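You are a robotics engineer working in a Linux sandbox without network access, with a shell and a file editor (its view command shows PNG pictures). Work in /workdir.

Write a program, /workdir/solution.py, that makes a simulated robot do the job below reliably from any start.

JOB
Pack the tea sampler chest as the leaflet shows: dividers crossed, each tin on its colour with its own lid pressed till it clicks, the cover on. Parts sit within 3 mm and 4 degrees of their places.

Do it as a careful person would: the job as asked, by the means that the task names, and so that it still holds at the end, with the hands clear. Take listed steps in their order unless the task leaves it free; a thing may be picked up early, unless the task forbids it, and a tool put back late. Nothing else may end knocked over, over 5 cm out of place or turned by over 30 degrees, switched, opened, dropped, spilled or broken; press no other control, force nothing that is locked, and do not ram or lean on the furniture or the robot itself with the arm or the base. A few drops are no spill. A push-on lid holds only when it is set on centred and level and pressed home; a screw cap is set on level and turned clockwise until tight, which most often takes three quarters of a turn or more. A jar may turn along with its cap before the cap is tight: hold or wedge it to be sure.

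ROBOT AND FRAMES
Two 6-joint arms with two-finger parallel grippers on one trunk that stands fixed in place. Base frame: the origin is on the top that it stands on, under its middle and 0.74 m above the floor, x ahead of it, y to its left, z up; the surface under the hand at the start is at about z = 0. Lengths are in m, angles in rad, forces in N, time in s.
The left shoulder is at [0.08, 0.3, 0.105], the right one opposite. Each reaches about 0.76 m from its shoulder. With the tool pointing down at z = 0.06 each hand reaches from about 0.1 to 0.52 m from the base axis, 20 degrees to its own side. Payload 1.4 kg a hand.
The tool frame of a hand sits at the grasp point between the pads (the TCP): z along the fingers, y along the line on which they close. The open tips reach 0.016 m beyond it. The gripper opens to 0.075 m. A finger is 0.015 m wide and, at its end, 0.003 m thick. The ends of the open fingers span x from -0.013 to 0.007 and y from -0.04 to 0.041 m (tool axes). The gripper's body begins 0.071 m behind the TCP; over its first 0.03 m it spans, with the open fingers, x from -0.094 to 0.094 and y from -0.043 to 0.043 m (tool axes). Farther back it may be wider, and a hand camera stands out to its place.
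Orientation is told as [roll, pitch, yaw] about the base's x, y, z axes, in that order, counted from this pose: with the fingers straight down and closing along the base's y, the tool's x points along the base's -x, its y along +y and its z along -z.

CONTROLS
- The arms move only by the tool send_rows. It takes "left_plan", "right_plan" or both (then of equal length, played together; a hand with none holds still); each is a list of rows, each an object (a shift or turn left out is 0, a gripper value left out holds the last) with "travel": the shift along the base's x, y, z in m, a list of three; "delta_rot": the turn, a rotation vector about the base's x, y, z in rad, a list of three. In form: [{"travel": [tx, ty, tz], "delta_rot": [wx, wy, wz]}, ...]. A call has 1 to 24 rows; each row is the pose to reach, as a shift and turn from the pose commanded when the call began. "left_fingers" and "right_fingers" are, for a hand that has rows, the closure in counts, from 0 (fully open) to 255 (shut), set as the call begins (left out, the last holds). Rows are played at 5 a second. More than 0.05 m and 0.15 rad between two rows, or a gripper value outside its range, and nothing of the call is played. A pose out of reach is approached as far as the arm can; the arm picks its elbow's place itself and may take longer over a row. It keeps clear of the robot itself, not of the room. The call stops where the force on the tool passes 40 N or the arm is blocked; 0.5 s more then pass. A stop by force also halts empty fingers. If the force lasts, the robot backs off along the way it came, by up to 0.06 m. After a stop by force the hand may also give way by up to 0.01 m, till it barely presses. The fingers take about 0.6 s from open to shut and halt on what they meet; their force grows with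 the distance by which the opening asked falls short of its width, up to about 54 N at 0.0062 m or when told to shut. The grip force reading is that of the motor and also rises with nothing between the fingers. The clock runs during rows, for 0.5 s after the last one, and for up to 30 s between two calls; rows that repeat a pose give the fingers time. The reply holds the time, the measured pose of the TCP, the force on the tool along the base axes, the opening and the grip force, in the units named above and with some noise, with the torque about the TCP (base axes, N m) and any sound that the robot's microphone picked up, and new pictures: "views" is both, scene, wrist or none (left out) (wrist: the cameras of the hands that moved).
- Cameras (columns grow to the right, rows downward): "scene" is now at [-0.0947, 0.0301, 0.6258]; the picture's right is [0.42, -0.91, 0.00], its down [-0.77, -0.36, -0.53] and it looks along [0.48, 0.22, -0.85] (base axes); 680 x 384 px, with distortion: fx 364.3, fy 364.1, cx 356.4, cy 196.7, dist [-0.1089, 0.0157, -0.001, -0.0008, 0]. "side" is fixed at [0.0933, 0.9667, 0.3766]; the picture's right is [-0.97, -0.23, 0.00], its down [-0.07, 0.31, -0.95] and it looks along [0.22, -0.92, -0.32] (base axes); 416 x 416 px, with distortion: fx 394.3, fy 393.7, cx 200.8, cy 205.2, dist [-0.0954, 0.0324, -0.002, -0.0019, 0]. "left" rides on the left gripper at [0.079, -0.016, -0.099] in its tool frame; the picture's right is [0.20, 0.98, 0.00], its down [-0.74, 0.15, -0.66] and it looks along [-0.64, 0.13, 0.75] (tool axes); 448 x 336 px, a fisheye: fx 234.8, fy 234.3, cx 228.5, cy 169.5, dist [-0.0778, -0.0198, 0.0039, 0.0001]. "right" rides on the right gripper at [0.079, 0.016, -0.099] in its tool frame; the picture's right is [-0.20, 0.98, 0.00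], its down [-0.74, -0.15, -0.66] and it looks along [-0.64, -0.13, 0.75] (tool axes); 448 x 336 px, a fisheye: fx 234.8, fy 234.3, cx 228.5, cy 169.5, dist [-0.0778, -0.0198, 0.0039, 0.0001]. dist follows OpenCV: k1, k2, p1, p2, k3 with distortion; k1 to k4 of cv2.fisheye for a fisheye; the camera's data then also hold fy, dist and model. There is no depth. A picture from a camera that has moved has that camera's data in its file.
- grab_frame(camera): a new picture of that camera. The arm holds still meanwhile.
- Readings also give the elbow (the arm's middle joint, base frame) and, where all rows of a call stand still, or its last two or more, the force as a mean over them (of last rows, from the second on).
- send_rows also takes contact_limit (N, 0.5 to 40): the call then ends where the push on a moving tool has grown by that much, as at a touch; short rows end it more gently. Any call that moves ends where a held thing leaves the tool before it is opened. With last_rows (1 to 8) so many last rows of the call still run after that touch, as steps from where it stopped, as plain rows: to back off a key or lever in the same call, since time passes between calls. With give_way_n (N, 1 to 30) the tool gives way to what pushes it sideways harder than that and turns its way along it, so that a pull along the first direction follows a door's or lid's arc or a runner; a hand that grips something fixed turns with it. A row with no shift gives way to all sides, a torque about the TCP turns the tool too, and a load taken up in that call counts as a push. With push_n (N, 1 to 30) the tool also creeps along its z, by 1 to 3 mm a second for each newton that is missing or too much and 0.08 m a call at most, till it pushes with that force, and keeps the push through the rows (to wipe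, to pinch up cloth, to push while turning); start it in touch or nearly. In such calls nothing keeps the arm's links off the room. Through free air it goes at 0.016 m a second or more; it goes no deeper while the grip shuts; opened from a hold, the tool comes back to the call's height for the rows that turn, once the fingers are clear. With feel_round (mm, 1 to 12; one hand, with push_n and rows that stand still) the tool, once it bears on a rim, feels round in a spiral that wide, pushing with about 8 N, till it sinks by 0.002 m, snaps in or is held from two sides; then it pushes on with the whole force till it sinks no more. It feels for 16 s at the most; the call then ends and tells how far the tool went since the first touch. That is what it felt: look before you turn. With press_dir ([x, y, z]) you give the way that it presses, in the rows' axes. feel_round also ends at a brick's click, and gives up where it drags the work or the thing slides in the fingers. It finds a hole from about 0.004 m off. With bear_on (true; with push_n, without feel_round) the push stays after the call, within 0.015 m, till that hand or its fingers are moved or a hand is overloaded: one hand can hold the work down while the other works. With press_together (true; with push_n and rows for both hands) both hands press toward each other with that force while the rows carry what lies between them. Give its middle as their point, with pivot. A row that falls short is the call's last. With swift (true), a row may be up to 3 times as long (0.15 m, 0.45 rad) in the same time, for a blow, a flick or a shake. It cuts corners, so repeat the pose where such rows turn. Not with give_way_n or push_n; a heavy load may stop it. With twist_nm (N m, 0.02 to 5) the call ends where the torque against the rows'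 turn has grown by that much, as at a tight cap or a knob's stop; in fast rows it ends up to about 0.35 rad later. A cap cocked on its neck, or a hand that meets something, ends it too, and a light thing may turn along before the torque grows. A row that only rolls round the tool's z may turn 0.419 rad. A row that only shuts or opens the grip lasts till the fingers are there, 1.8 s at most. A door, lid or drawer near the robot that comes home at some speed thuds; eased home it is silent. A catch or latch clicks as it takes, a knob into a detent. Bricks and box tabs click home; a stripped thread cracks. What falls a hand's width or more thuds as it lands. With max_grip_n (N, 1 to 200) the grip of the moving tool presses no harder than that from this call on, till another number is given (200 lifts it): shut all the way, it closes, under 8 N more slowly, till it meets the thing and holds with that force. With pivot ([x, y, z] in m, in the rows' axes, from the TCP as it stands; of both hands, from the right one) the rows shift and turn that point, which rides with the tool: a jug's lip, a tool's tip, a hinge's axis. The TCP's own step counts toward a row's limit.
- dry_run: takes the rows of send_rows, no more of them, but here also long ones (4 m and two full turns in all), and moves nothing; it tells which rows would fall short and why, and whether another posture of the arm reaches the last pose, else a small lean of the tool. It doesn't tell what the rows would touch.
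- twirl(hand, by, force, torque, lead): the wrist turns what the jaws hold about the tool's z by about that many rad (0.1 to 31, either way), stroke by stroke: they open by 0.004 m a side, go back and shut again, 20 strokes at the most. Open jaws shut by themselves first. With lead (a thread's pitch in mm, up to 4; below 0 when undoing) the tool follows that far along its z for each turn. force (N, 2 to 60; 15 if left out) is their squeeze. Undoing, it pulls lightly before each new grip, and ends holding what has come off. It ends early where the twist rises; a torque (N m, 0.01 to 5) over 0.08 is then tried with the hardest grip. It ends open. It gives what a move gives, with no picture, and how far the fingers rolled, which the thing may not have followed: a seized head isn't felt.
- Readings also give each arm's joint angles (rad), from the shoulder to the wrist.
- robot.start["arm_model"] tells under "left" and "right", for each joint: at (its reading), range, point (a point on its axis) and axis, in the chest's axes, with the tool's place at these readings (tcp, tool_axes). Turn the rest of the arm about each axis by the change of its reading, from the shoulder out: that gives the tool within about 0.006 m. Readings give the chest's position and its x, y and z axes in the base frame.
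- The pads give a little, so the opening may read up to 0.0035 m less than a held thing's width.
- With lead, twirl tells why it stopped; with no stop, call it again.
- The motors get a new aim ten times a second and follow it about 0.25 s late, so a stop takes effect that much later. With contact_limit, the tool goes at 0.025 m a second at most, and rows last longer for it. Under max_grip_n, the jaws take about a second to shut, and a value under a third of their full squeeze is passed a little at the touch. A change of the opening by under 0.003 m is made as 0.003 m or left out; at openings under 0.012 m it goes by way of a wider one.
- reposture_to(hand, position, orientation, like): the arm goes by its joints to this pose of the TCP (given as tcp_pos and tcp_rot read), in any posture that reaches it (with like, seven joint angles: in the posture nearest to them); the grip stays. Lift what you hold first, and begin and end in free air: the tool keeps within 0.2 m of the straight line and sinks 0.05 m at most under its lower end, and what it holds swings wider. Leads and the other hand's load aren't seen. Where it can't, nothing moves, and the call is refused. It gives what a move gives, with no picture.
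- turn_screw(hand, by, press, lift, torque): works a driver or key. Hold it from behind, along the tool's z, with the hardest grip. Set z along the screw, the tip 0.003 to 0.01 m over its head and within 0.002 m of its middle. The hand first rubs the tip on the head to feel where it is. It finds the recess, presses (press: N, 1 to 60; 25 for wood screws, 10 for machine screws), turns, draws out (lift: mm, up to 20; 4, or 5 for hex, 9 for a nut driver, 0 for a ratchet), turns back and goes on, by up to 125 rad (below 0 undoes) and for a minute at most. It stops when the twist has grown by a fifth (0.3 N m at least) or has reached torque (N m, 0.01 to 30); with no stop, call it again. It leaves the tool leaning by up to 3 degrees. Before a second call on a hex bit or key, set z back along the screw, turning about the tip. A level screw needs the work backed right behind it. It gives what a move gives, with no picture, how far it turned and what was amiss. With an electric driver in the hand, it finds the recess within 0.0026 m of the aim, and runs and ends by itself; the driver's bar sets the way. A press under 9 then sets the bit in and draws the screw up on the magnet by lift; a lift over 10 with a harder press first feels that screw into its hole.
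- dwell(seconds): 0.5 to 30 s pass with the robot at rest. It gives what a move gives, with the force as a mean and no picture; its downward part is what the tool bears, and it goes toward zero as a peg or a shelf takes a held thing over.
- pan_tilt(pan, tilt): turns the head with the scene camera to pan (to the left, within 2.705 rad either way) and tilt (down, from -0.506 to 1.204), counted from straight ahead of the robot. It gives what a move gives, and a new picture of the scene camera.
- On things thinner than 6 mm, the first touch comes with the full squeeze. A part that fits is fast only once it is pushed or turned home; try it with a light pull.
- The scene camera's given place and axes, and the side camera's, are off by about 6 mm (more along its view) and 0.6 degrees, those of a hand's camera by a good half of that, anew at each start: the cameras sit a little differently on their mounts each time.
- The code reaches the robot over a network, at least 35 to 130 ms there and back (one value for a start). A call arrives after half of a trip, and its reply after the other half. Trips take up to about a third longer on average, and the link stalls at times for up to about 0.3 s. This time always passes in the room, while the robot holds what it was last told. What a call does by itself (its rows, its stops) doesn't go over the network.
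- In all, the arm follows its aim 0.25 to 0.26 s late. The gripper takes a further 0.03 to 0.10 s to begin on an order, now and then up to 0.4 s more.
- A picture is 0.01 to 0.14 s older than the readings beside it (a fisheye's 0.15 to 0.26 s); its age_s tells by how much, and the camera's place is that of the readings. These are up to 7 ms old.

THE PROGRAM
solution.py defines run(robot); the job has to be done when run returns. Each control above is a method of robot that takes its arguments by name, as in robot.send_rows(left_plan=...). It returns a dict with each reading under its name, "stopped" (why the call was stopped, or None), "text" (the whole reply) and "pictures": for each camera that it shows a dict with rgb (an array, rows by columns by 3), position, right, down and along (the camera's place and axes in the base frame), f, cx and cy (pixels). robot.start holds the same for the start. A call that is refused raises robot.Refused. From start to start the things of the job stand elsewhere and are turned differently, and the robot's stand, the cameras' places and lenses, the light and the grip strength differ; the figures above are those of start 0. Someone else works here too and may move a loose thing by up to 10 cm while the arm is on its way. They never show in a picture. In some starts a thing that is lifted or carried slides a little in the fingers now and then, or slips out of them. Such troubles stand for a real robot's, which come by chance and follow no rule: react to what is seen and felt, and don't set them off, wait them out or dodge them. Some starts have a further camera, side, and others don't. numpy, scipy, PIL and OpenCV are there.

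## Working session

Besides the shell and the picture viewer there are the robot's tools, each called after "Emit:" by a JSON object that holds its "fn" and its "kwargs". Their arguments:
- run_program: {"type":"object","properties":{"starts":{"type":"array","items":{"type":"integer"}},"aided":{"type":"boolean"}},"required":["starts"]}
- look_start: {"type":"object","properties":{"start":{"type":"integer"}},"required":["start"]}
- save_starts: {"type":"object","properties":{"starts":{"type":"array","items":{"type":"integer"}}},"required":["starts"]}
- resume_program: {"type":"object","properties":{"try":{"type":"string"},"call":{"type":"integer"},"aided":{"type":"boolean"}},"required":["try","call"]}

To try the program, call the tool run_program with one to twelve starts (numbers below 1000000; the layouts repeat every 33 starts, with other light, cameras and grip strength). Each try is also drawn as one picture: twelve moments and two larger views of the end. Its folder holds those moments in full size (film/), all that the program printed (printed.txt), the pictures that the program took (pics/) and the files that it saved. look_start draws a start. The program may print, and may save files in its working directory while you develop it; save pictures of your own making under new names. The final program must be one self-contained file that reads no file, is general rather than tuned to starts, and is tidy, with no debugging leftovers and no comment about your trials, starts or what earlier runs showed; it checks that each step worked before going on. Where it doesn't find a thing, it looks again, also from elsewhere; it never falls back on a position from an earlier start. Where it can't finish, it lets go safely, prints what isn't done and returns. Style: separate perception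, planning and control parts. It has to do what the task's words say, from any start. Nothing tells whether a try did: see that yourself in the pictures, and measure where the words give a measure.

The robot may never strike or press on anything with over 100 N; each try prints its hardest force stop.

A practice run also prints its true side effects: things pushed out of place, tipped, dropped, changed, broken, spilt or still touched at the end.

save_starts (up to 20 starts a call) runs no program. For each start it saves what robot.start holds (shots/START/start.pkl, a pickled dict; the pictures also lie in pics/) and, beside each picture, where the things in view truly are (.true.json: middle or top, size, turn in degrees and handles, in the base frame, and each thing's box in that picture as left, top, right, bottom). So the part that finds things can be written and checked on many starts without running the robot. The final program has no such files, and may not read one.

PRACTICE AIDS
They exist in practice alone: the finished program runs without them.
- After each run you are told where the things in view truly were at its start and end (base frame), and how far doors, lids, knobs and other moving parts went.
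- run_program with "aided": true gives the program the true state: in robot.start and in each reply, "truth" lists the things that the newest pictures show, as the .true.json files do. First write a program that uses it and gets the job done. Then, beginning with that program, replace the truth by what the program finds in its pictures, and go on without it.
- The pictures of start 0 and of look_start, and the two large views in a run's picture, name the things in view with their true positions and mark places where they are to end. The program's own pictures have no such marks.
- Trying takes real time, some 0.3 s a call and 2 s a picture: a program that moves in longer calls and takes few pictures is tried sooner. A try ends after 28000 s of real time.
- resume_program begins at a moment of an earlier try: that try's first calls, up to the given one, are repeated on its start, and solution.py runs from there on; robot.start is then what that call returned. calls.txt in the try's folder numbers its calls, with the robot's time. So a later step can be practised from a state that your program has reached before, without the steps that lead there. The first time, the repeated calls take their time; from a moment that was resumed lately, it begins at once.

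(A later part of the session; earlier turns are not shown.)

Emit:
{"fn": "run_program", "kwargs": {"starts": [41,55,61,64,65,50,33,42,43,44,47,51], "aided": true}}

```text
start 41: the program ran to its end; ended at 214 s after 123 calls; force stops 0; side effects: none; picture: runs/023_start41/film.png
truly, at the start (base frame, m): sampler chest middle [0.317, 0.211, 0.021], turned -89.0 degrees; dark divider middle [0.229, 0.446, 0.025], turned -91.0 degrees; pale divider middle [0.281, 0.445, 0.025], turned -91.0 degrees; red tea tin middle [0.048, -0.102, 0.029], turned -59.0 degrees; yellow tea tin middle [0.236, 0.031, 0.029], turned -7.0 degrees; green tea tin middle [0.154, 0.315, 0.029], turned 64.0 degrees; blue tea tin middle [0.34, -0.273, 0.029], turned -21.0 degrees; chest cover middle [0.401, 0.44, 0.035], turned 100.0 degrees; red tin lid middle [0.445, -0.153, 0.008], turned 119.0 degrees; yellow tin lid middle [0.259, -0.086, 0.008], turned -106.0 degrees; green tin lid middle [0.346, 0.012, 0.008], turned 175.0 degrees; blue tin lid middle [0.458, 0.258, 0.008], turned 102.0 degrees; divider block middle [0.255, 0.445, 0.01], turned -91.0 degrees; leaflet middle [0.627, 0.248, 0.133], turned -89.0 degrees
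truly, at the end (base frame, m): sampler chest middle [0.318, 0.211, 0.021], turned -89.0 degrees; dark divider middle [0.317, 0.211, 0.025], turned 92.0 degrees; pale divider middle [0.318, 0.211, 0.025], turned -178.0 degrees; red tea tin middle [0.348, 0.244, 0.037], turned -42.0 degrees; yellow tea tin middle [0.348, 0.179, 0.037], turned -20.0 degrees; green tea tin middle [0.154, 0.315, 0.029], turned 64.0 degrees; blue tea tin middle [0.34, -0.273, 0.029], turned -21.0 degrees; chest cover middle [0.401, 0.44, 0.035], turned 100.0 degrees; red tin lid middle [0.445, -0.153, 0.008], turned 119.0 degrees; yellow tin lid middle [0.259, -0.086, 0.008], turned -106.0 degrees; green tin lid middle [0.346, 0.012, 0.008], turned 175.0 degrees; blue tin lid middle [0.458, 0.258, 0.008], turned 102.0 degrees; divider block middle [0.253, 0.445, 0.01], turned -91.0 degrees
The green tin: no arm can move it.
The green tin: no arm can move it.
The green tin: no arm can move it.
The green tin: no arm can move it.
The green tin: no arm can move it.
The green tin: no arm can move it.
The green tin: no arm can move it.
The green tin: no arm can move it.
The green tin: no arm can move it.
The green tin: no arm can move it.
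Not done: the green tin.
Not done: the blue tin.
Not done: the red lid.
Not done: the yellow lid.
Not done: the green lid.
Not done: the blue lid.
Not done: the cover.
tins off r 408.9 y 279.8 g 238.7 b 188.2
calls 122 looks 44 cpu 43 t 213.6

start 55: the program ran to its end; ended at 721 s after 505 calls; force stops 0; side effects: none; picture: runs/023_start55/film.png
truly, at the start (base frame, m): sampler chest middle [0.201, 0.175, 0.021], turned -12.0 degrees; dark divider middle [0.157, 0.407, 0.025], turned -111.0 degrees; pale divider middle [0.205, 0.389, 0.025], turned -111.0 degrees; red tea tin middle [0.262, -0.213, 0.029], turned 125.0 degrees; yellow tea tin middle [0.26, -0.063, 0.029], turned -32.0 degrees; green tea tin middle [0.356, 0.294, 0.029], turned -16.0 degrees; blue tea tin middle [0.061, 0.09, 0.029], turned -95.0 degrees; chest cover middle [0.362, 0.507, 0.035], turned 146.0 degrees; red tin lid middle [0.367, 0.132, 0.008], turned 171.0 degrees; yellow tin lid middle [0.138, 0.001, 0.008], turned 41.0 degrees; green tin lid middle [0.028, -0.124, 0.008], turned 161.0 degrees; blue tin lid middle [0.405, -0.022, 0.008], turned 161.0 degrees; leaflet middle [0.581, 0.118, 0.133], turned -83.0 degrees; divider block middle [0.181, 0.398, 0.01], turned -111.0 degrees
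truly, at the end (base frame, m): sampler chest middle [0.201, 0.175, 0.021], turned -12.0 degrees; dark divider middle [0.201, 0.175, 0.025], turned 168.0 degrees; pale divider middle [0.201, 0.175, 0.025], turned 78.0 degrees; red tea tin middle [0.175, 0.212, 0.037], turned -177.0 degrees; yellow tea tin middle [0.239, 0.198, 0.037], turned 1.0 degrees; green tea tin middle [0.163, 0.153, 0.037], turned -103.0 degrees; blue tea tin middle [0.227, 0.14, 0.037], turned -106.0 degrees; chest cover middle [0.2, 0.177, 0.065], turned -12.0 degrees; red tin lid middle [0.175, 0.212, 0.063], turned -131.0 degrees; yellow tin lid middle [0.239, 0.198, 0.063], turned 58.0 degrees; green tin lid middle [0.163, 0.153, 0.063], turned -152.0 degrees; blue tin lid middle [0.227, 0.14, 0.063], turned 150.0 degrees; divider block middle [0.181, 0.398, 0.01], turned -112.0 degrees
The red lid: it did not click.
The green lid: the left arm has no free way.
tins off r 0.4 y 0.5 g 1.3 b 1.9
calls 504 looks 160 cpu 70 t 720.9

start 61: the program ran to its end; ended at 555 s after 428 calls; force stops 0; side effects: none; picture: runs/023_start61/film.png
truly, at the start (base frame, m): sampler chest middle [0.235, 0.139, 0.021], turned -16.0 degrees; dark divider middle [0.21, 0.358, 0.025], turned -98.0 degrees; pale divider middle [0.262, 0.351, 0.025], turned -98.0 degrees; red tea tin middle [0.076, -0.09, 0.029], turned 150.0 degrees; yellow tea tin middle [0.251, -0.054, 0.029], turned 163.0 degrees; green tea tin middle [0.349, -0.246, 0.029], turned -32.0 degrees; blue tea tin middle [0.483, -0.128, 0.029], turned 35.0 degrees; chest cover middle [0.389, 0.37, 0.035], turned -94.0 degrees; red tin lid middle [0.439, 0.233, 0.008], turned -167.0 degrees; yellow tin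 lid middle [0.149, -0.212, 0.008], turned -4.0 degrees; green tin lid middle [0.437, 0.024, 0.008], turned -76.0 degrees; blue tin lid middle [0.406, 0.148, 0.008], turned 12.0 degrees; divider block middle [0.236, 0.354, 0.01], turned -98.0 degrees; leaflet middle [0.642, 0.164, 0.133], turned -83.0 degrees
truly, at the end (base frame, m): sampler chest middle [0.235, 0.139, 0.021], turned -16.0 degrees; dark divider middle [0.234, 0.139, 0.025], turned 165.0 degrees; pale divider middle [0.235, 0.14, 0.025], turned 74.0 degrees; red tea tin middle [0.212, 0.177, 0.037], turned -167.0 degrees; yellow tea tin middle [0.274, 0.159, 0.037], turned -168.0 degrees; green tea tin middle [0.195, 0.119, 0.037], turned 27.0 degrees; blue tea tin middle [0.258, 0.101, 0.037], turned 49.0 degrees; chest cover middle [0.234, 0.14, 0.065], turned 165.0 degrees; red tin lid middle [0.212, 0.177, 0.063], turned 176.0 degrees; yellow tin lid middle [0.274, 0.159, 0.063], turned 55.0 degrees; green tin lid middle [0.195, 0.119, 0.063], turned -107.0 degrees; blue tin lid middle [0.258, 0.101, 0.063], turned -19.0 degrees; divider block middle [0.233, 0.355, 0.01], turned -98.0 degrees
tins off r 0.6 y 1.1 g 0.5 b 0.6
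calls 427 looks 144 cpu 45 t 555.2

start 64: the program ran to its end; ended at 791 s after 566 calls; force stops 0; side effects: none; picture: runs/023_start64/film.png
truly, at the start (base frame, m): sampler chest middle [0.371, 0.144, 0.021], turned 171.0 degrees; dark divider middle [0.156, 0.339, 0.025], turned -81.0 degrees; pale divider middle [0.207, 0.347, 0.025], turned -81.0 degrees; red tea tin middle [0.036, -0.093, 0.029], turned 3.0 degrees; yellow tea tin middle [0.187, 0.215, 0.029], turned 172.0 degrees; green tea tin middle [0.308, -0.058, 0.029], turned -154.0 degrees; blue tea tin middle [0.16, 0.014, 0.029], turned -13.0 degrees; chest cover middle [0.38, 0.381, 0.035], turned -178.0 degrees; red tin lid middle [0.351, -0.165, 0.008], turned 76.0 degrees; yellow tin lid middle [0.181, -0.068, 0.008], turned -73.0 degrees; green tin lid middle [0.294, -0.295, 0.008], turned 108.0 degrees; blue tin lid middle [0.442, -0.106, 0.008], turned 70.0 degrees; leaflet middle [0.605, 0.207, 0.133], turned -82.0 degrees; divider block middle [0.181, 0.343, 0.01], turned -81.0 degrees
truly, at the end (base frame, m): sampler chest middle [0.371, 0.144, 0.021], turned 171.0 degrees; dark divider middle [0.371, 0.144, 0.025], turned 171.0 degrees; pale divider middle [0.37, 0.145, 0.025], turned 81.0 degrees; red tea tin middle [0.397, 0.11, 0.037], turned -21.0 degrees; yellow tea tin middle [0.333, 0.119, 0.037], turned 148.0 degrees; green tea tin middle [0.407, 0.17, 0.037], turned -163.0 degrees; blue tea tin middle [0.343, 0.179, 0.037], turned 6.0 degrees; chest cover middle [0.37, 0.144, 0.065], turned 171.0 degrees; red tin lid middle [0.397, 0.11, 0.063], turned 82.0 degrees; yellow tin lid middle [0.333, 0.119, 0.063], turned -54.0 degrees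; green tin lid middle [0.407, 0.17, 0.063], turned 159.0 degrees; blue tin lid middle [0.343, 0.179, 0.063], turned 61.0 degrees; divider block middle [0.177, 0.343, 0.01], turned -81.0 degrees
tins off r 2.1 y 0.9 g 1.4 b 0.7
calls 565 looks 185 cpu 60 t 790.5

start 65: the program ran to its end; ended at 500 s after 387 calls; force stops 0; side effects: none; picture: runs/023_start65/film.png
truly, at the start (base frame, m): sampler chest middle [0.342, 0.163, 0.021], turned -85.0 degrees; dark divider middle [0.204, 0.381, 0.025], turned -88.0 degrees; pale divider middle [0.256, 0.382, 0.025], turned -88.0 degrees; red tea tin middle [0.216, -0.186, 0.029], turned 16.0 degrees; yellow tea tin middle [0.154, 0.239, 0.029], turned 80.0 degrees; green tea tin middle [0.277, -0.027, 0.029], turned -85.0 degrees; blue tea tin middle [0.199, -0.007, 0.029], turned -94.0 degrees; chest cover middle [0.379, 0.346, 0.035], turned -89.0 degrees; red tin lid middle [0.468, -0.124, 0.008], turned -17.0 degrees; yellow tin lid middle [0.172, 0.11, 0.008], turned 33.0 degrees; green tin lid middle [0.413, -0.035, 0.008], turned 117.0 degrees; blue tin lid middle [0.331, -0.254, 0.008], turned -24.0 degrees; divider block middle [0.23, 0.382, 0.01], turned -88.0 degrees; leaflet middle [0.62, 0.235, 0.133], turned -78.0 degrees
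truly, at the end (base frame, m): sampler chest middle [0.342, 0.164, 0.021], turned -85.0 degrees; dark divider middle [0.342, 0.164, 0.025], turned 95.0 degrees; pale divider middle [0.341, 0.164, 0.025], turned -175.0 degrees; red tea tin middle [0.37, 0.2, 0.037], turned 94.0 degrees; yellow tea tin middle [0.376, 0.135, 0.037], turned 24.0 degrees; green tea tin middle [0.309, 0.194, 0.037], turned -52.0 degrees; blue tea tin middle [0.314, 0.129, 0.037], turned -60.0 degrees; chest cover middle [0.342, 0.164, 0.065], turned -85.0 degrees; red tin lid middle [0.37, 0.2, 0.063], turned 3.0 degrees; yellow tin lid middle [0.376, 0.135, 0.063], turned 53.0 degrees; green tin lid middle [0.309, 0.194, 0.063], turned 136.0 degrees; blue tin lid middle [0.314, 0.129, 0.063], turned 10.0 degrees; divider block middle [0.226, 0.381, 0.01], turned -88.0 degrees
tins off r 0.7 y 1.1 g 0.5 b 0.4
calls 386 looks 133 cpu 40 t 499.8

start 50: the program ran to its end; ended at 527 s after 397 calls; force stops 0; side effects: none; picture: runs/023_start50/film.png
truly, at the start (base frame, m): sampler chest middle [0.336, 0.124, 0.021], turned -68.0 degrees; dark divider middle [0.164, 0.34, 0.025], turned -66.0 degrees; pale divider middle [0.211, 0.361, 0.025], turned -66.0 degrees; red tea tin middle [0.155, 0.194, 0.029], turned -34.0 degrees; yellow tea tin middle [0.127, -0.021, 0.029], turned 94.0 degrees; green tea tin middle [0.371, -0.025, 0.029], turned -91.0 degrees; blue tea tin middle [0.443, -0.136, 0.029], turned 21.0 degrees; chest cover middle [0.393, 0.397, 0.035], turned -93.0 degrees; red tin lid middle [0.308, -0.29, 0.008], turned -174.0 degrees; yellow tin lid middle [0.336, -0.124, 0.008], turned 125.0 degrees; green tin lid middle [0.195,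 -0.203, 0.008], turned 0.0 degrees; blue tin lid middle [0.137, -0.108, 0.008], turned 74.0 degrees; leaflet middle [0.6, 0.232, 0.133], turned -94.0 degrees; divider block middle [0.187, 0.35, 0.01], turned -66.0 degrees
truly, at the end (base frame, m): sampler chest middle [0.336, 0.124, 0.021], turned -68.0 degrees; dark divider middle [0.336, 0.124, 0.025], turned -67.0 degrees; pale divider middle [0.336, 0.124, 0.025], turned 23.0 degrees; red tea tin middle [0.352, 0.167, 0.037], turned -73.0 degrees; yellow tea tin middle [0.377, 0.106, 0.037], turned 115.0 degrees; green tea tin middle [0.295, 0.143, 0.037], turned -54.0 degrees; blue tea tin middle [0.321, 0.083, 0.037], turned 72.0 degrees; chest cover middle [0.336, 0.125, 0.065], turned -68.0 degrees; red tin lid middle [0.352, 0.167, 0.063], turned -105.0 degrees; yellow tin lid middle [0.377, 0.106, 0.063], turned 162.0 degrees; green tin lid middle [0.295, 0.143, 0.063], turned 52.0 degrees; blue tin lid middle [0.321, 0.083, 0.063], turned 140.0 degrees; divider block middle [0.185, 0.35, 0.01], turned -66.0 degrees
tins off r 1.1 y 0.9 g 0.3 b 1.5
calls 396 looks 130 cpu 41 t 526.8

start 33: the program ran to its end; ended at 527 s after 405 calls; force stops 0; side effects: none; picture: runs/023_start33/film.png
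truly, at the start (base frame, m): sampler chest middle [0.388, 0.226, 0.021], turned -175.0 degrees; dark divider middle [0.194, 0.392, 0.025], turned -77.0 degrees; pale divider middle [0.245, 0.403, 0.025], turned -77.0 degrees; red tea tin middle [0.313, 0.021, 0.029], turned -108.0 degrees; yellow tea tin middle [0.114, 0.123, 0.029], turned -78.0 degrees; green tea tin middle [0.506, -0.082, 0.029], turned -102.0 degrees; blue tea tin middle [0.213, 0.045, 0.029], turned -101.0 degrees; chest cover middle [0.426, 0.446, 0.035], turned 93.0 degrees; red tin lid middle [0.41, 0.062, 0.008], turned 56.0 degrees; yellow tin lid middle [0.401, -0.082, 0.008], turned 84.0 degrees; green tin lid middle [0.217, -0.045, 0.008], turned 137.0 degrees; blue tin lid middle [0.208, -0.152, 0.008], turned -8.0 degrees; divider block middle [0.22, 0.398, 0.01], turned -77.0 degrees; leaflet middle [0.631, 0.185, 0.133], turned -92.0 degrees
truly, at the end (base frame, m): sampler chest middle [0.388, 0.226, 0.021], turned -175.0 degrees; dark divider middle [0.387, 0.226, 0.025], turned -174.0 degrees; pale divider middle [0.388, 0.226, 0.025], turned 96.0 degrees; red tea tin middle [0.423, 0.199, 0.037], turned -73.0 degrees; yellow tea tin middle [0.358, 0.193, 0.037], turned -42.0 degrees; green tea tin middle [0.417, 0.261, 0.037], turned -112.0 degrees; blue tea tin middle [0.353, 0.255, 0.037], turned -80.0 degrees; chest cover middle [0.387, 0.226, 0.065], turned 5.0 degrees; red tin lid middle [0.423, 0.199, 0.063], turned 46.0 degrees; yellow tin lid middle [0.358, 0.193, 0.063], turned 90.0 degrees; green tin lid middle [0.417, 0.261, 0.063], turned -113.0 degrees; blue tin lid middle [0.353, 0.255, 0.063], turned 28.0 degrees; divider block middle [0.215, 0.396, 0.01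], turned -77.0 degrees
tins off r 0.8 y 0.5 g 1.8 b 1.3
calls 404 looks 132 cpu 38 t 527.1

start 42: the program ran to its end; ended at 673 s after 508 calls; force stops 0; side effects: none; picture: runs/023_start42/film.png
truly, at the start (base frame, m): sampler chest middle [0.221, 0.033, 0.021], turned 164.0 degrees; dark divider middle [0.214, 0.253, 0.025], turned -114.0 degrees; pale divider middle [0.262, 0.231, 0.025], turned -114.0 degrees; red tea tin middle [0.197, -0.136, 0.029], turned 55.0 degrees; yellow tea tin middle [0.439, -0.109, 0.029], turned -59.0 degrees; green tea tin middle [0.231, -0.371, 0.029], turned -25.0 degrees; blue tea tin middle [0.399, 0.084, 0.029], turned 133.0 degrees; chest cover middle [0.388, 0.242, 0.035], turned 88.0 degrees; red tin lid middle [0.304, -0.175, 0.008], turned 56.0 degrees; yellow tin lid middle [0.569, -0.169, 0.008], turned -131.0 degrees; green tin lid middle [0.173, -0.274, 0.008], turned -86.0 degrees; blue tin lid middle [0.474, -0.22, 0.008], turned -24.0 degrees; divider block middle [0.238, 0.242, 0.01], turned -114.0 degrees; leaflet middle [0.627, 0.145, 0.133], turned -87.0 degrees
truly, at the end (base frame, m): sampler chest middle [0.221, 0.033, 0.021], turned 164.0 degrees; dark divider middle [0.221, 0.032, 0.025], turned 164.0 degrees; pale divider middle [0.222, 0.032, 0.025], turned 74.0 degrees; red tea tin middle [0.244, -0.006, 0.037], turned 69.0 degrees; yellow tea tin middle [0.181, 0.012, 0.037], turned -60.0 degrees; green tea tin middle [0.262, 0.053, 0.037], turned 79.0 degrees; blue tea tin middle [0.198, 0.071, 0.037], turned 103.0 degrees; chest cover middle [0.22, 0.032, 0.065], turned -16.0 degrees; red tin lid middle [0.244, -0.006, 0.063], turned 55.0 degrees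; yellow tin lid middle [0.181, 0.012, 0.063], turned -117.0 degrees; green tin lid middle [0.262, 0.053, 0.063], turned -28.0 degrees; blue tin lid middle [0.198, 0.071, 0.063], turned -9.0 degrees; divider block middle [0.235, 0.243, 0.01], turned -113.0 degrees
The pale divider: the fingers did not close on it.
tins off r 0.4 y 0.5 g 1.2 b 0.6
calls 507 looks 164 cpu 52 t 673.0

start 43: the program ran to its end; ended at 602 s after 435 calls; force stops 0; side effects: none; picture: runs/023_start43/film.png
truly, at the start (base frame, m): sampler chest middle [0.292, 0.25, 0.021], turned 130.0 degrees; dark divider middle [0.17, 0.466, 0.025], turned -92.0 degrees; pale divider middle [0.222, 0.464, 0.025], turned -92.0 degrees; red tea tin middle [0.322, 0.009, 0.029], turned -96.0 degrees; yellow tea tin middle [0.274, 0.094, 0.029], turned 64.0 degrees; green tea tin middle [0.361, -0.119, 0.029], turned -64.0 degrees; blue tea tin middle [0.205, -0.09, 0.029], turned 1.0 degrees; chest cover middle [0.386, 0.471, 0.035], turned -95.0 degrees; red tin lid middle [0.452, 0.106, 0.008], turned 5.0 degrees; yellow tin lid middle [0.245, -0.218, 0.008], turned -47.0 degrees; green tin lid middle [0.137, 0.141, 0.008], turned -99.0 degrees; blue tin lid middle [0.437, 0.023, 0.008], turned -100.0 degrees; leaflet middle [0.595, 0.367, 0.133], turned -92.0 degrees; divider block middle [0.196, 0.465, 0.01], turned -92.0 degrees
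truly, at the end (base frame, m): sampler chest middle [0.292, 0.25, 0.021], turned 130.0 degrees; dark divider middle [0.291, 0.25, 0.025], turned 130.0 degrees; pale divider middle [0.292, 0.25, 0.025], turned -140.0 degrees; red tea tin middle [0.289, 0.205, 0.037], turned -86.0 degrees; yellow tea tin middle [0.246, 0.255, 0.037], turned 73.0 degrees; green tea tin middle [0.337, 0.243, 0.037], turned 21.0 degrees; blue tea tin middle [0.295, 0.295, 0.037], turned 71.0 degrees; chest cover middle [0.292, 0.25, 0.065], turned -50.0 degrees; red tin lid middle [0.289, 0.205, 0.063], turned 29.0 degrees; yellow tin lid middle [0.246, 0.255, 0.063], turned -8.0 degrees; green tin lid middle [0.337, 0.243, 0.063], turned -74.0 degrees; blue tin lid middle [0.295, 0.295, 0.063], turned -76.0 degrees; divider block middle [0.193, 0.464, 0.01], turned -92.0 degrees
tins off r 0.5 y 1.4 g 1.7 b 0.5
calls 434 looks 138 cpu 44 t 601.5

start 44: the program ran to its end; ended at 920 s after 467 calls; force stops 0; side effects: none; picture: runs/023_start44/film.png
truly, at the start (base frame, m): sampler chest middle [0.349, 0.141, 0.021], turned -69.0 degrees; dark divider middle [0.23, 0.351, 0.025], turned -98.0 degrees; pale divider middle [0.281, 0.343, 0.025], turned -98.0 degrees; red tea tin middle [0.29, -0.121, 0.029], turned -139.0 degrees; yellow tea tin middle [0.147, 0.19, 0.029], turned -150.0 degrees; green tea tin middle [0.183, -0.258, 0.029], turned -138.0 degrees; blue tea tin middle [0.158, -0.009, 0.029], turned 155.0 degrees; chest cover middle [0.388, 0.392, 0.035], turned -90.0 degrees; red tin lid middle [0.481, -0.154, 0.008], turned -14.0 degrees; yellow tin lid middle [0.348, -0.24, 0.008], turned 75.0 degrees; green tin lid middle [0.371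, -0.028, 0.008], turned 50.0 degrees; blue tin lid middle [0.154, 0.083, 0.008], turned -166.0 degrees; divider block middle [0.255, 0.347, 0.01], turned -98.0 degrees; leaflet middle [0.616, 0.157, 0.133], turned -83.0 degrees
truly, at the end (base frame, m): sampler chest middle [0.349, 0.141, 0.021], turned -69.0 degrees; dark divider middle [0.348, 0.141, 0.025], turned 111.0 degrees; pale divider middle [0.348, 0.141, 0.025], turned -159.0 degrees; red tea tin middle [0.364, 0.183, 0.037], turned -71.0 degrees; yellow tea tin middle [0.389, 0.122, 0.037], turned 171.0 degrees; green tea tin middle [0.25, -0.221, 0.027], turned -165.0 degrees; blue tea tin middle [0.158, -0.009, 0.029], turned 155.0 degrees; chest cover middle [0.388, 0.392, 0.035], turned -90.0 degrees; red tin lid middle [0.481, -0.154, 0.008], turned -14.0 degrees; yellow tin lid middle [0.348, -0.24, 0.008], turned 75.0 degrees; green tin lid middle [0.371, -0.028, 0.008], turned 50.0 degrees; blue tin lid middle [0.154, 0.083, 0.008], turned -166.0 degrees; divider block middle [0.251, 0.348, 0.01], turned -98.0 degrees
The green tin: stopped in row 8 (right hand): the held thing left the tool; the commanded pose is now the measured one.
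The green tin: it is not to be found.
The green tin: it is not to be found.
The green tin: it is not to be found.
The green tin: it is not to be found.
The green tin: it is not to be found.
The green tin: it is not to be found.
The green tin: it is not to be found.
The green tin: it is not to be found.
The green tin: it is not to be found.
Not done: the green tin.
Not done: the blue tin.
Not done: the red lid.
Not done: the yellow lid.
Not done: the green lid.
Not done: the blue lid.
Not done: the cover.
tins off r 355.7 y 363.8 g 198.6 b 178.8
calls 466 looks 148 cpu 60 t 920.0

start 47: the program ran to its end; ended at 612 s after 454 calls; force stops 0; side effects: none; picture: runs/023_start47/film.png
truly, at the start (base frame, m): sampler chest middle [0.38, 0.172, 0.021], turned 85.0 degrees; dark divider middle [0.167, 0.364, 0.025], turned -89.0 degrees; pale divider middle [0.219, 0.365, 0.025], turned -89.0 degrees; red tea tin middle [0.342, -0.081, 0.029], turned -152.0 degrees; yellow tea tin middle [0.254, -0.187, 0.029], turned 131.0 degrees; green tea tin middle [0.144, -0.072, 0.029], turned -87.0 degrees; blue tea tin middle [0.19, 0.034, 0.029], turned 154.0 degrees; chest cover middle [0.406, 0.391, 0.035], turned -100.0 degrees; red tin lid middle [0.159, 0.154, 0.008], turned -107.0 degrees; yellow tin lid middle [0.136, -0.185, 0.008], turned -140.0 degrees; green tin lid middle [0.502, -0.165, 0.008], turned 118.0 degrees; blue tin lid middle [0.456, -0.053, 0.008], turned 66.0 degrees; divider block middle [0.193, 0.365, 0.01], turned -89.0 degrees; leaflet middle [0.631, 0.109, 0.133], turned -93.0 degrees
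truly, at the end (base frame, m): sampler chest middle [0.38, 0.172, 0.021], turned 86.0 degrees; dark divider middle [0.379, 0.173, 0.025], turned 86.0 degrees; pale divider middle [0.379, 0.173, 0.025], turned 176.0 degrees; red tea tin middle [0.345, 0.143, 0.037], turned -111.0 degrees; yellow tea tin middle [0.352, 0.207, 0.037], turned 170.0 degrees; green tea tin middle [0.408, 0.137, 0.037], turned -32.0 degrees; blue tea tin middle [0.413, 0.202, 0.037], turned -107.0 degrees; chest cover middle [0.379, 0.173, 0.065], turned -95.0 degrees; red tin lid middle [0.345, 0.143, 0.063], turned -127.0 degrees; yellow tin lid middle [0.352, 0.207, 0.063], turned -85.0 degrees; green tin lid middle [0.408, 0.137, 0.063], turned 144.0 degrees; blue tin lid middle [0.413, 0.202, 0.063], turned 62.0 degrees; divider block middle [0.189, 0.365, 0.01], turned -88.0 degrees
tins off r 2.5 y 0.4 g 0.4 b 0.5
calls 453 looks 135 cpu 38 t 612.2

start 51: the program ran to its end; ended at 551 s after 423 calls; force stops 0; side effects: none; picture: runs/023_start51/film.png
truly, at the start (base frame, m): sampler chest middle [0.299, 0.112, 0.021], turned -98.0 degrees; dark divider middle [0.167, 0.361, 0.025], turned -79.0 degrees; pale divider middle [0.218, 0.371, 0.025], turned -79.0 degrees; red tea tin middle [0.214, -0.045, 0.029], turned 100.0 degrees; yellow tea tin middle [0.12, 0.19, 0.029], turned 118.0 degrees; green tea tin middle [0.439, 0.134, 0.029], turned 121.0 degrees; blue tea tin middle [0.434, -0.169, 0.029], turned 117.0 degrees; chest cover middle [0.38, 0.357, 0.035], turned -94.0 degrees; red tin lid middle [0.169, -0.27, 0.008], turned 37.0 degrees; yellow tin lid middle [0.448, -0.073, 0.008], turned -126.0 degrees; green tin lid middle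 [0.287, -0.173, 0.008], turned -54.0 degrees; blue tin lid middle [0.338, -0.043, 0.008], turned 52.0 degrees; divider block middle [0.192, 0.366, 0.01], turned -79.0 degrees; leaflet middle [0.623, 0.052, 0.133], turned -83.0 degrees
truly, at the end (base frame, m): sampler chest middle [0.299, 0.112, 0.021], turned -98.0 degrees; dark divider middle [0.299, 0.112, 0.025], turned 82.0 degrees; pale divider middle [0.299, 0.112, 0.025], turned 172.0 degrees; red tea tin middle [0.334, 0.14, 0.037], turned 136.0 degrees; yellow tea tin middle [0.325, 0.076, 0.037], turned 94.0 degrees; green tea tin middle [0.272, 0.149, 0.037], turned 124.0 degrees; blue tea tin middle [0.264, 0.084, 0.037], turned 142.0 degrees; chest cover middle [0.298, 0.113, 0.065], turned -98.0 degrees; red tin lid middle [0.334, 0.14, 0.063], turned 149.0 degrees; yellow tin lid middle [0.325, 0.076, 0.063], turned -119.0 degrees; green tin lid middle [0.272, 0.149, 0.063], turned -47.0 degrees; blue tin lid middle [0.264, 0.084, 0.063], turned 45.0 degrees; divider block middle [0.189, 0.365, 0.01], turned -77.0 degrees
tins off r 0.2 y 0.7 g 1.1 b 0.2
calls 422 looks 138 cpu 44 t 551.0
```

```bash
cd /workdir; grep -v ' home ' runs/023_start44/notes.txt | cut -c1-220 | awk '/green tin (left|right)/,/survey/' ; grep -l 'left the tool\|not in the hand' runs/0[12]*/notes.txt; grep -h 'left the tool' runs/0[12]*/notes.txt | cut -c1-150;  for s in 55 64 42 43 47; do echo == $s; grep -v ' home \| look \|truth\|lower\| aim \| set \|down \[\|left \[\|grip miss\|push\|pressed\|snap' runs/023_start$s/notes.txt | cut -c1-200 | head -40; done
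```

```text
[126/44] green tin right 10 1.2 spot
[129/44]       resync [ 18.6  31.3 -15.6  -8.  -15.  -11.5]
[132/45]       look scene lea=141/142 che=357/374 cov=572/680 blo=172/189 bt=91/108 gt=116/119 rt=75/79 yt=65/75 bl=84/87 gl=83/92 yl=90/93 rl=90/96
[132/46]       look right che=69/80 gt=92/114 yl=45/52 gl=89/94 rl=49/50
[135/47]       look right gt=91/120 yl=46/47 gl=87/93
[137/48]       look right gt=98/123 yl=42/44 gl=89/95
[137/48]   grip miss [ 0.9  0.5  0.5  0.1 -0.4  0.4]
[140/49]       look right gt=104/124 che=67/70 yl=30/37 gl=89/95 rl=84/87
[140/49]       truth gt [ 0.1 -2.4  0.6] yaw 0 tilt 1/1
[142/49]       TEXT stopped in row 8 (right hand): the held thing left the tool; the commanded pose is now the measured one
[142/49] SETBACK The green tin stopped in row 8 (right hand): the held thing left the tool; the commanded pose is now the measured one
[145/50]       look scene lea=141/142 che=353/374 cov=581/681 blo=173/190 bt=92/108 rt=76/80 yt=65/75 bl=84/87 gl=81/91 yl=90/93 rl=88/96
[145/50]   survey ['green tin']
runs/019_start3/notes.txt
runs/019_start7/notes.txt
runs/020_start12/notes.txt
runs/023_start44/notes.txt
[210/75]       TEXT stopped in row 6 (right hand): the held thing left the tool; the commanded pose is now the measured one
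[210/75] SETBACK red lid stopped in row 6 (right hand): the held thing left the tool; the commanded pose is now the measured one
[213/75]       TEXT stopped in row 9 (left hand): the held thing left the tool; the commanded pose is now the measured one
[213/75] SETBACK red lid stopped in row 9 (left hand): the held thing left the tool; the commanded pose is now the measured one
[195/71]       TEXT stopped in row 6 (right hand): the held thing left the tool; the commanded pose is now the measured one
[195/71] SETBACK red lid stopped in row 6 (right hand): the held thing left the tool; the commanded pose is now the measured one
[142/49]       TEXT stopped in row 8 (right hand): the held thing left the tool; the commanded pose is now the measured one
[142/49] SETBACK The green tin stopped in row 8 (right hand): the held thing left the tool; the commanded pose is now the measured one
== 55
[5/2]   survey []
[5/2] dark divider left 0 4.1 seat
[35/12] pale divider left 20 2.4 seat
[65/22] red tin right 30 4.0 seat
[98/33] yellow tin left 20 2.6 seat
[134/45] green tin left 10 2.2 seat
[162/56] blue tin left 10 3.1 seat
[193/68] red lid left 10 1.1 seat
[227/79]       dry left hand would fall short: row 1 (row 1: the arm would meet the robot's body; short by 0.007 m and 0.035 rad; no clear posture reaches the last pose 
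[230/80] SETBACK The red lid it did not click
[248/82] red tin right 30 10.2 seat
[284/94] red tin right 30 10.9 seat
[316/105] yellow lid left 20 1.1 seat
[362/117] green lid left 10 1.4 seat
[362/117] SETBACK The green lid the left arm has no free way
[362/117] green lid right 20 1.5 seat
[424/134] blue lid left 20 1.3 seat
[471/146] cover left 20 1.1 seat
== 64
[5/2]   survey ['red tin']
[8/3]   survey ['red tin']
[15/5]   survey ['red tin']
[22/7]   survey ['red tin']
[27/9]   survey []
[28/10] dark divider left 5 10.1 seat
[61/21] pale divider left 10 3.6 seat
[92/31] red tin right 30 4.1 seat
[126/42] red tin left 10 4.7 seat
[162/53] yellow tin left 10 2.3 seat
[190/64] green tin left 20 2.8 seat
[218/75] blue tin left 20 3.7 seat
[246/86] red lid left 30 1.6 seat
[291/99] yellow lid left 20 0.7 seat
[329/111] red tin left 10 5.9 seat
[381/123] red tin left 10 6.1 seat
[414/134] green lid right 40 4.6 seat
[462/146] red tin left 10 6.4 seat
[495/159] blue lid left 30 3.1 seat
[536/171] cover left 20 0.2 seat
== 42
[5/2]   survey []
[5/2] dark divider left 10 2.8 seat
[35/12] pale divider right 30 2.7 seat
[50/16] SETBACK The pale divider the fingers did not close on it
[51/16] pale divider left 10 3.1 seat
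[89/27] red tin right 10 2.3 seat
[119/38] yellow tin right 20 3.0 seat
[146/49] green tin right 20 2.4 seat
[177/61] green tin right 20 4.5 seat
[206/72] blue tin left 20 3.8 seat
[246/85] red lid right 20 1.0 seat
[303/99] yellow lid right 30 1.8 seat
[350/112] green lid right 10 1.4 seat
[392/124] blue lid right 20 1.1 seat
[430/136] green tin right 10 7.7 seat
[468/148] cover left 20 0.7 seat
== 43
[5/2]   survey ['block']
[8/3]   survey []
[9/4] dark divider left 10 1.5 seat
[38/14] pale divider left 20 1.8 seat
[65/24] red tin left 10 2.1 seat
[93/35] yellow tin left 10 1.9 seat
[135/47] green tin left 30 3.9 seat
[164/58] blue tin left 20 3.1 seat
[193/69] red lid left 20 0.6 seat
[239/81] yellow lid right 40 5.0 seat
[259/88]       resync [  0.3  -4.   31.4 -22.2   3.3   2.5]
[318/99] green lid left 10 0.6 seat
[361/111] blue lid left 20 0.7 seat
[406/124] cover left 20 0.7 seat
== 47
[5/2]   survey []
[5/2] dark divider left 10 3.4 seat
[36/12] pale divider left 10 2.2 seat
[69/22] red tin left 20 2.4 seat
[76/25] red tin left 20 2.3 seat
[107/36] yellow tin left 30 4.3 seat
[109/36]       resync [  7.   30.  -36.4  15.6  -1.9  -4.2]
[112/38]       resync [ -6.1 -24.6  34.1 -13.1   3.2   1.3]
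[160/50] green tin left 10 2.2 seat
[210/62] blue tin left 10 3.2 seat
[243/73] red lid left 10 0.7 seat
[286/85] yellow lid left 30 3.1 seat
[330/97] green lid right 30 2.7 seat
[377/109] blue lid left 30 2.3 seat
[422/121] cover left 20 0.2 seat
```

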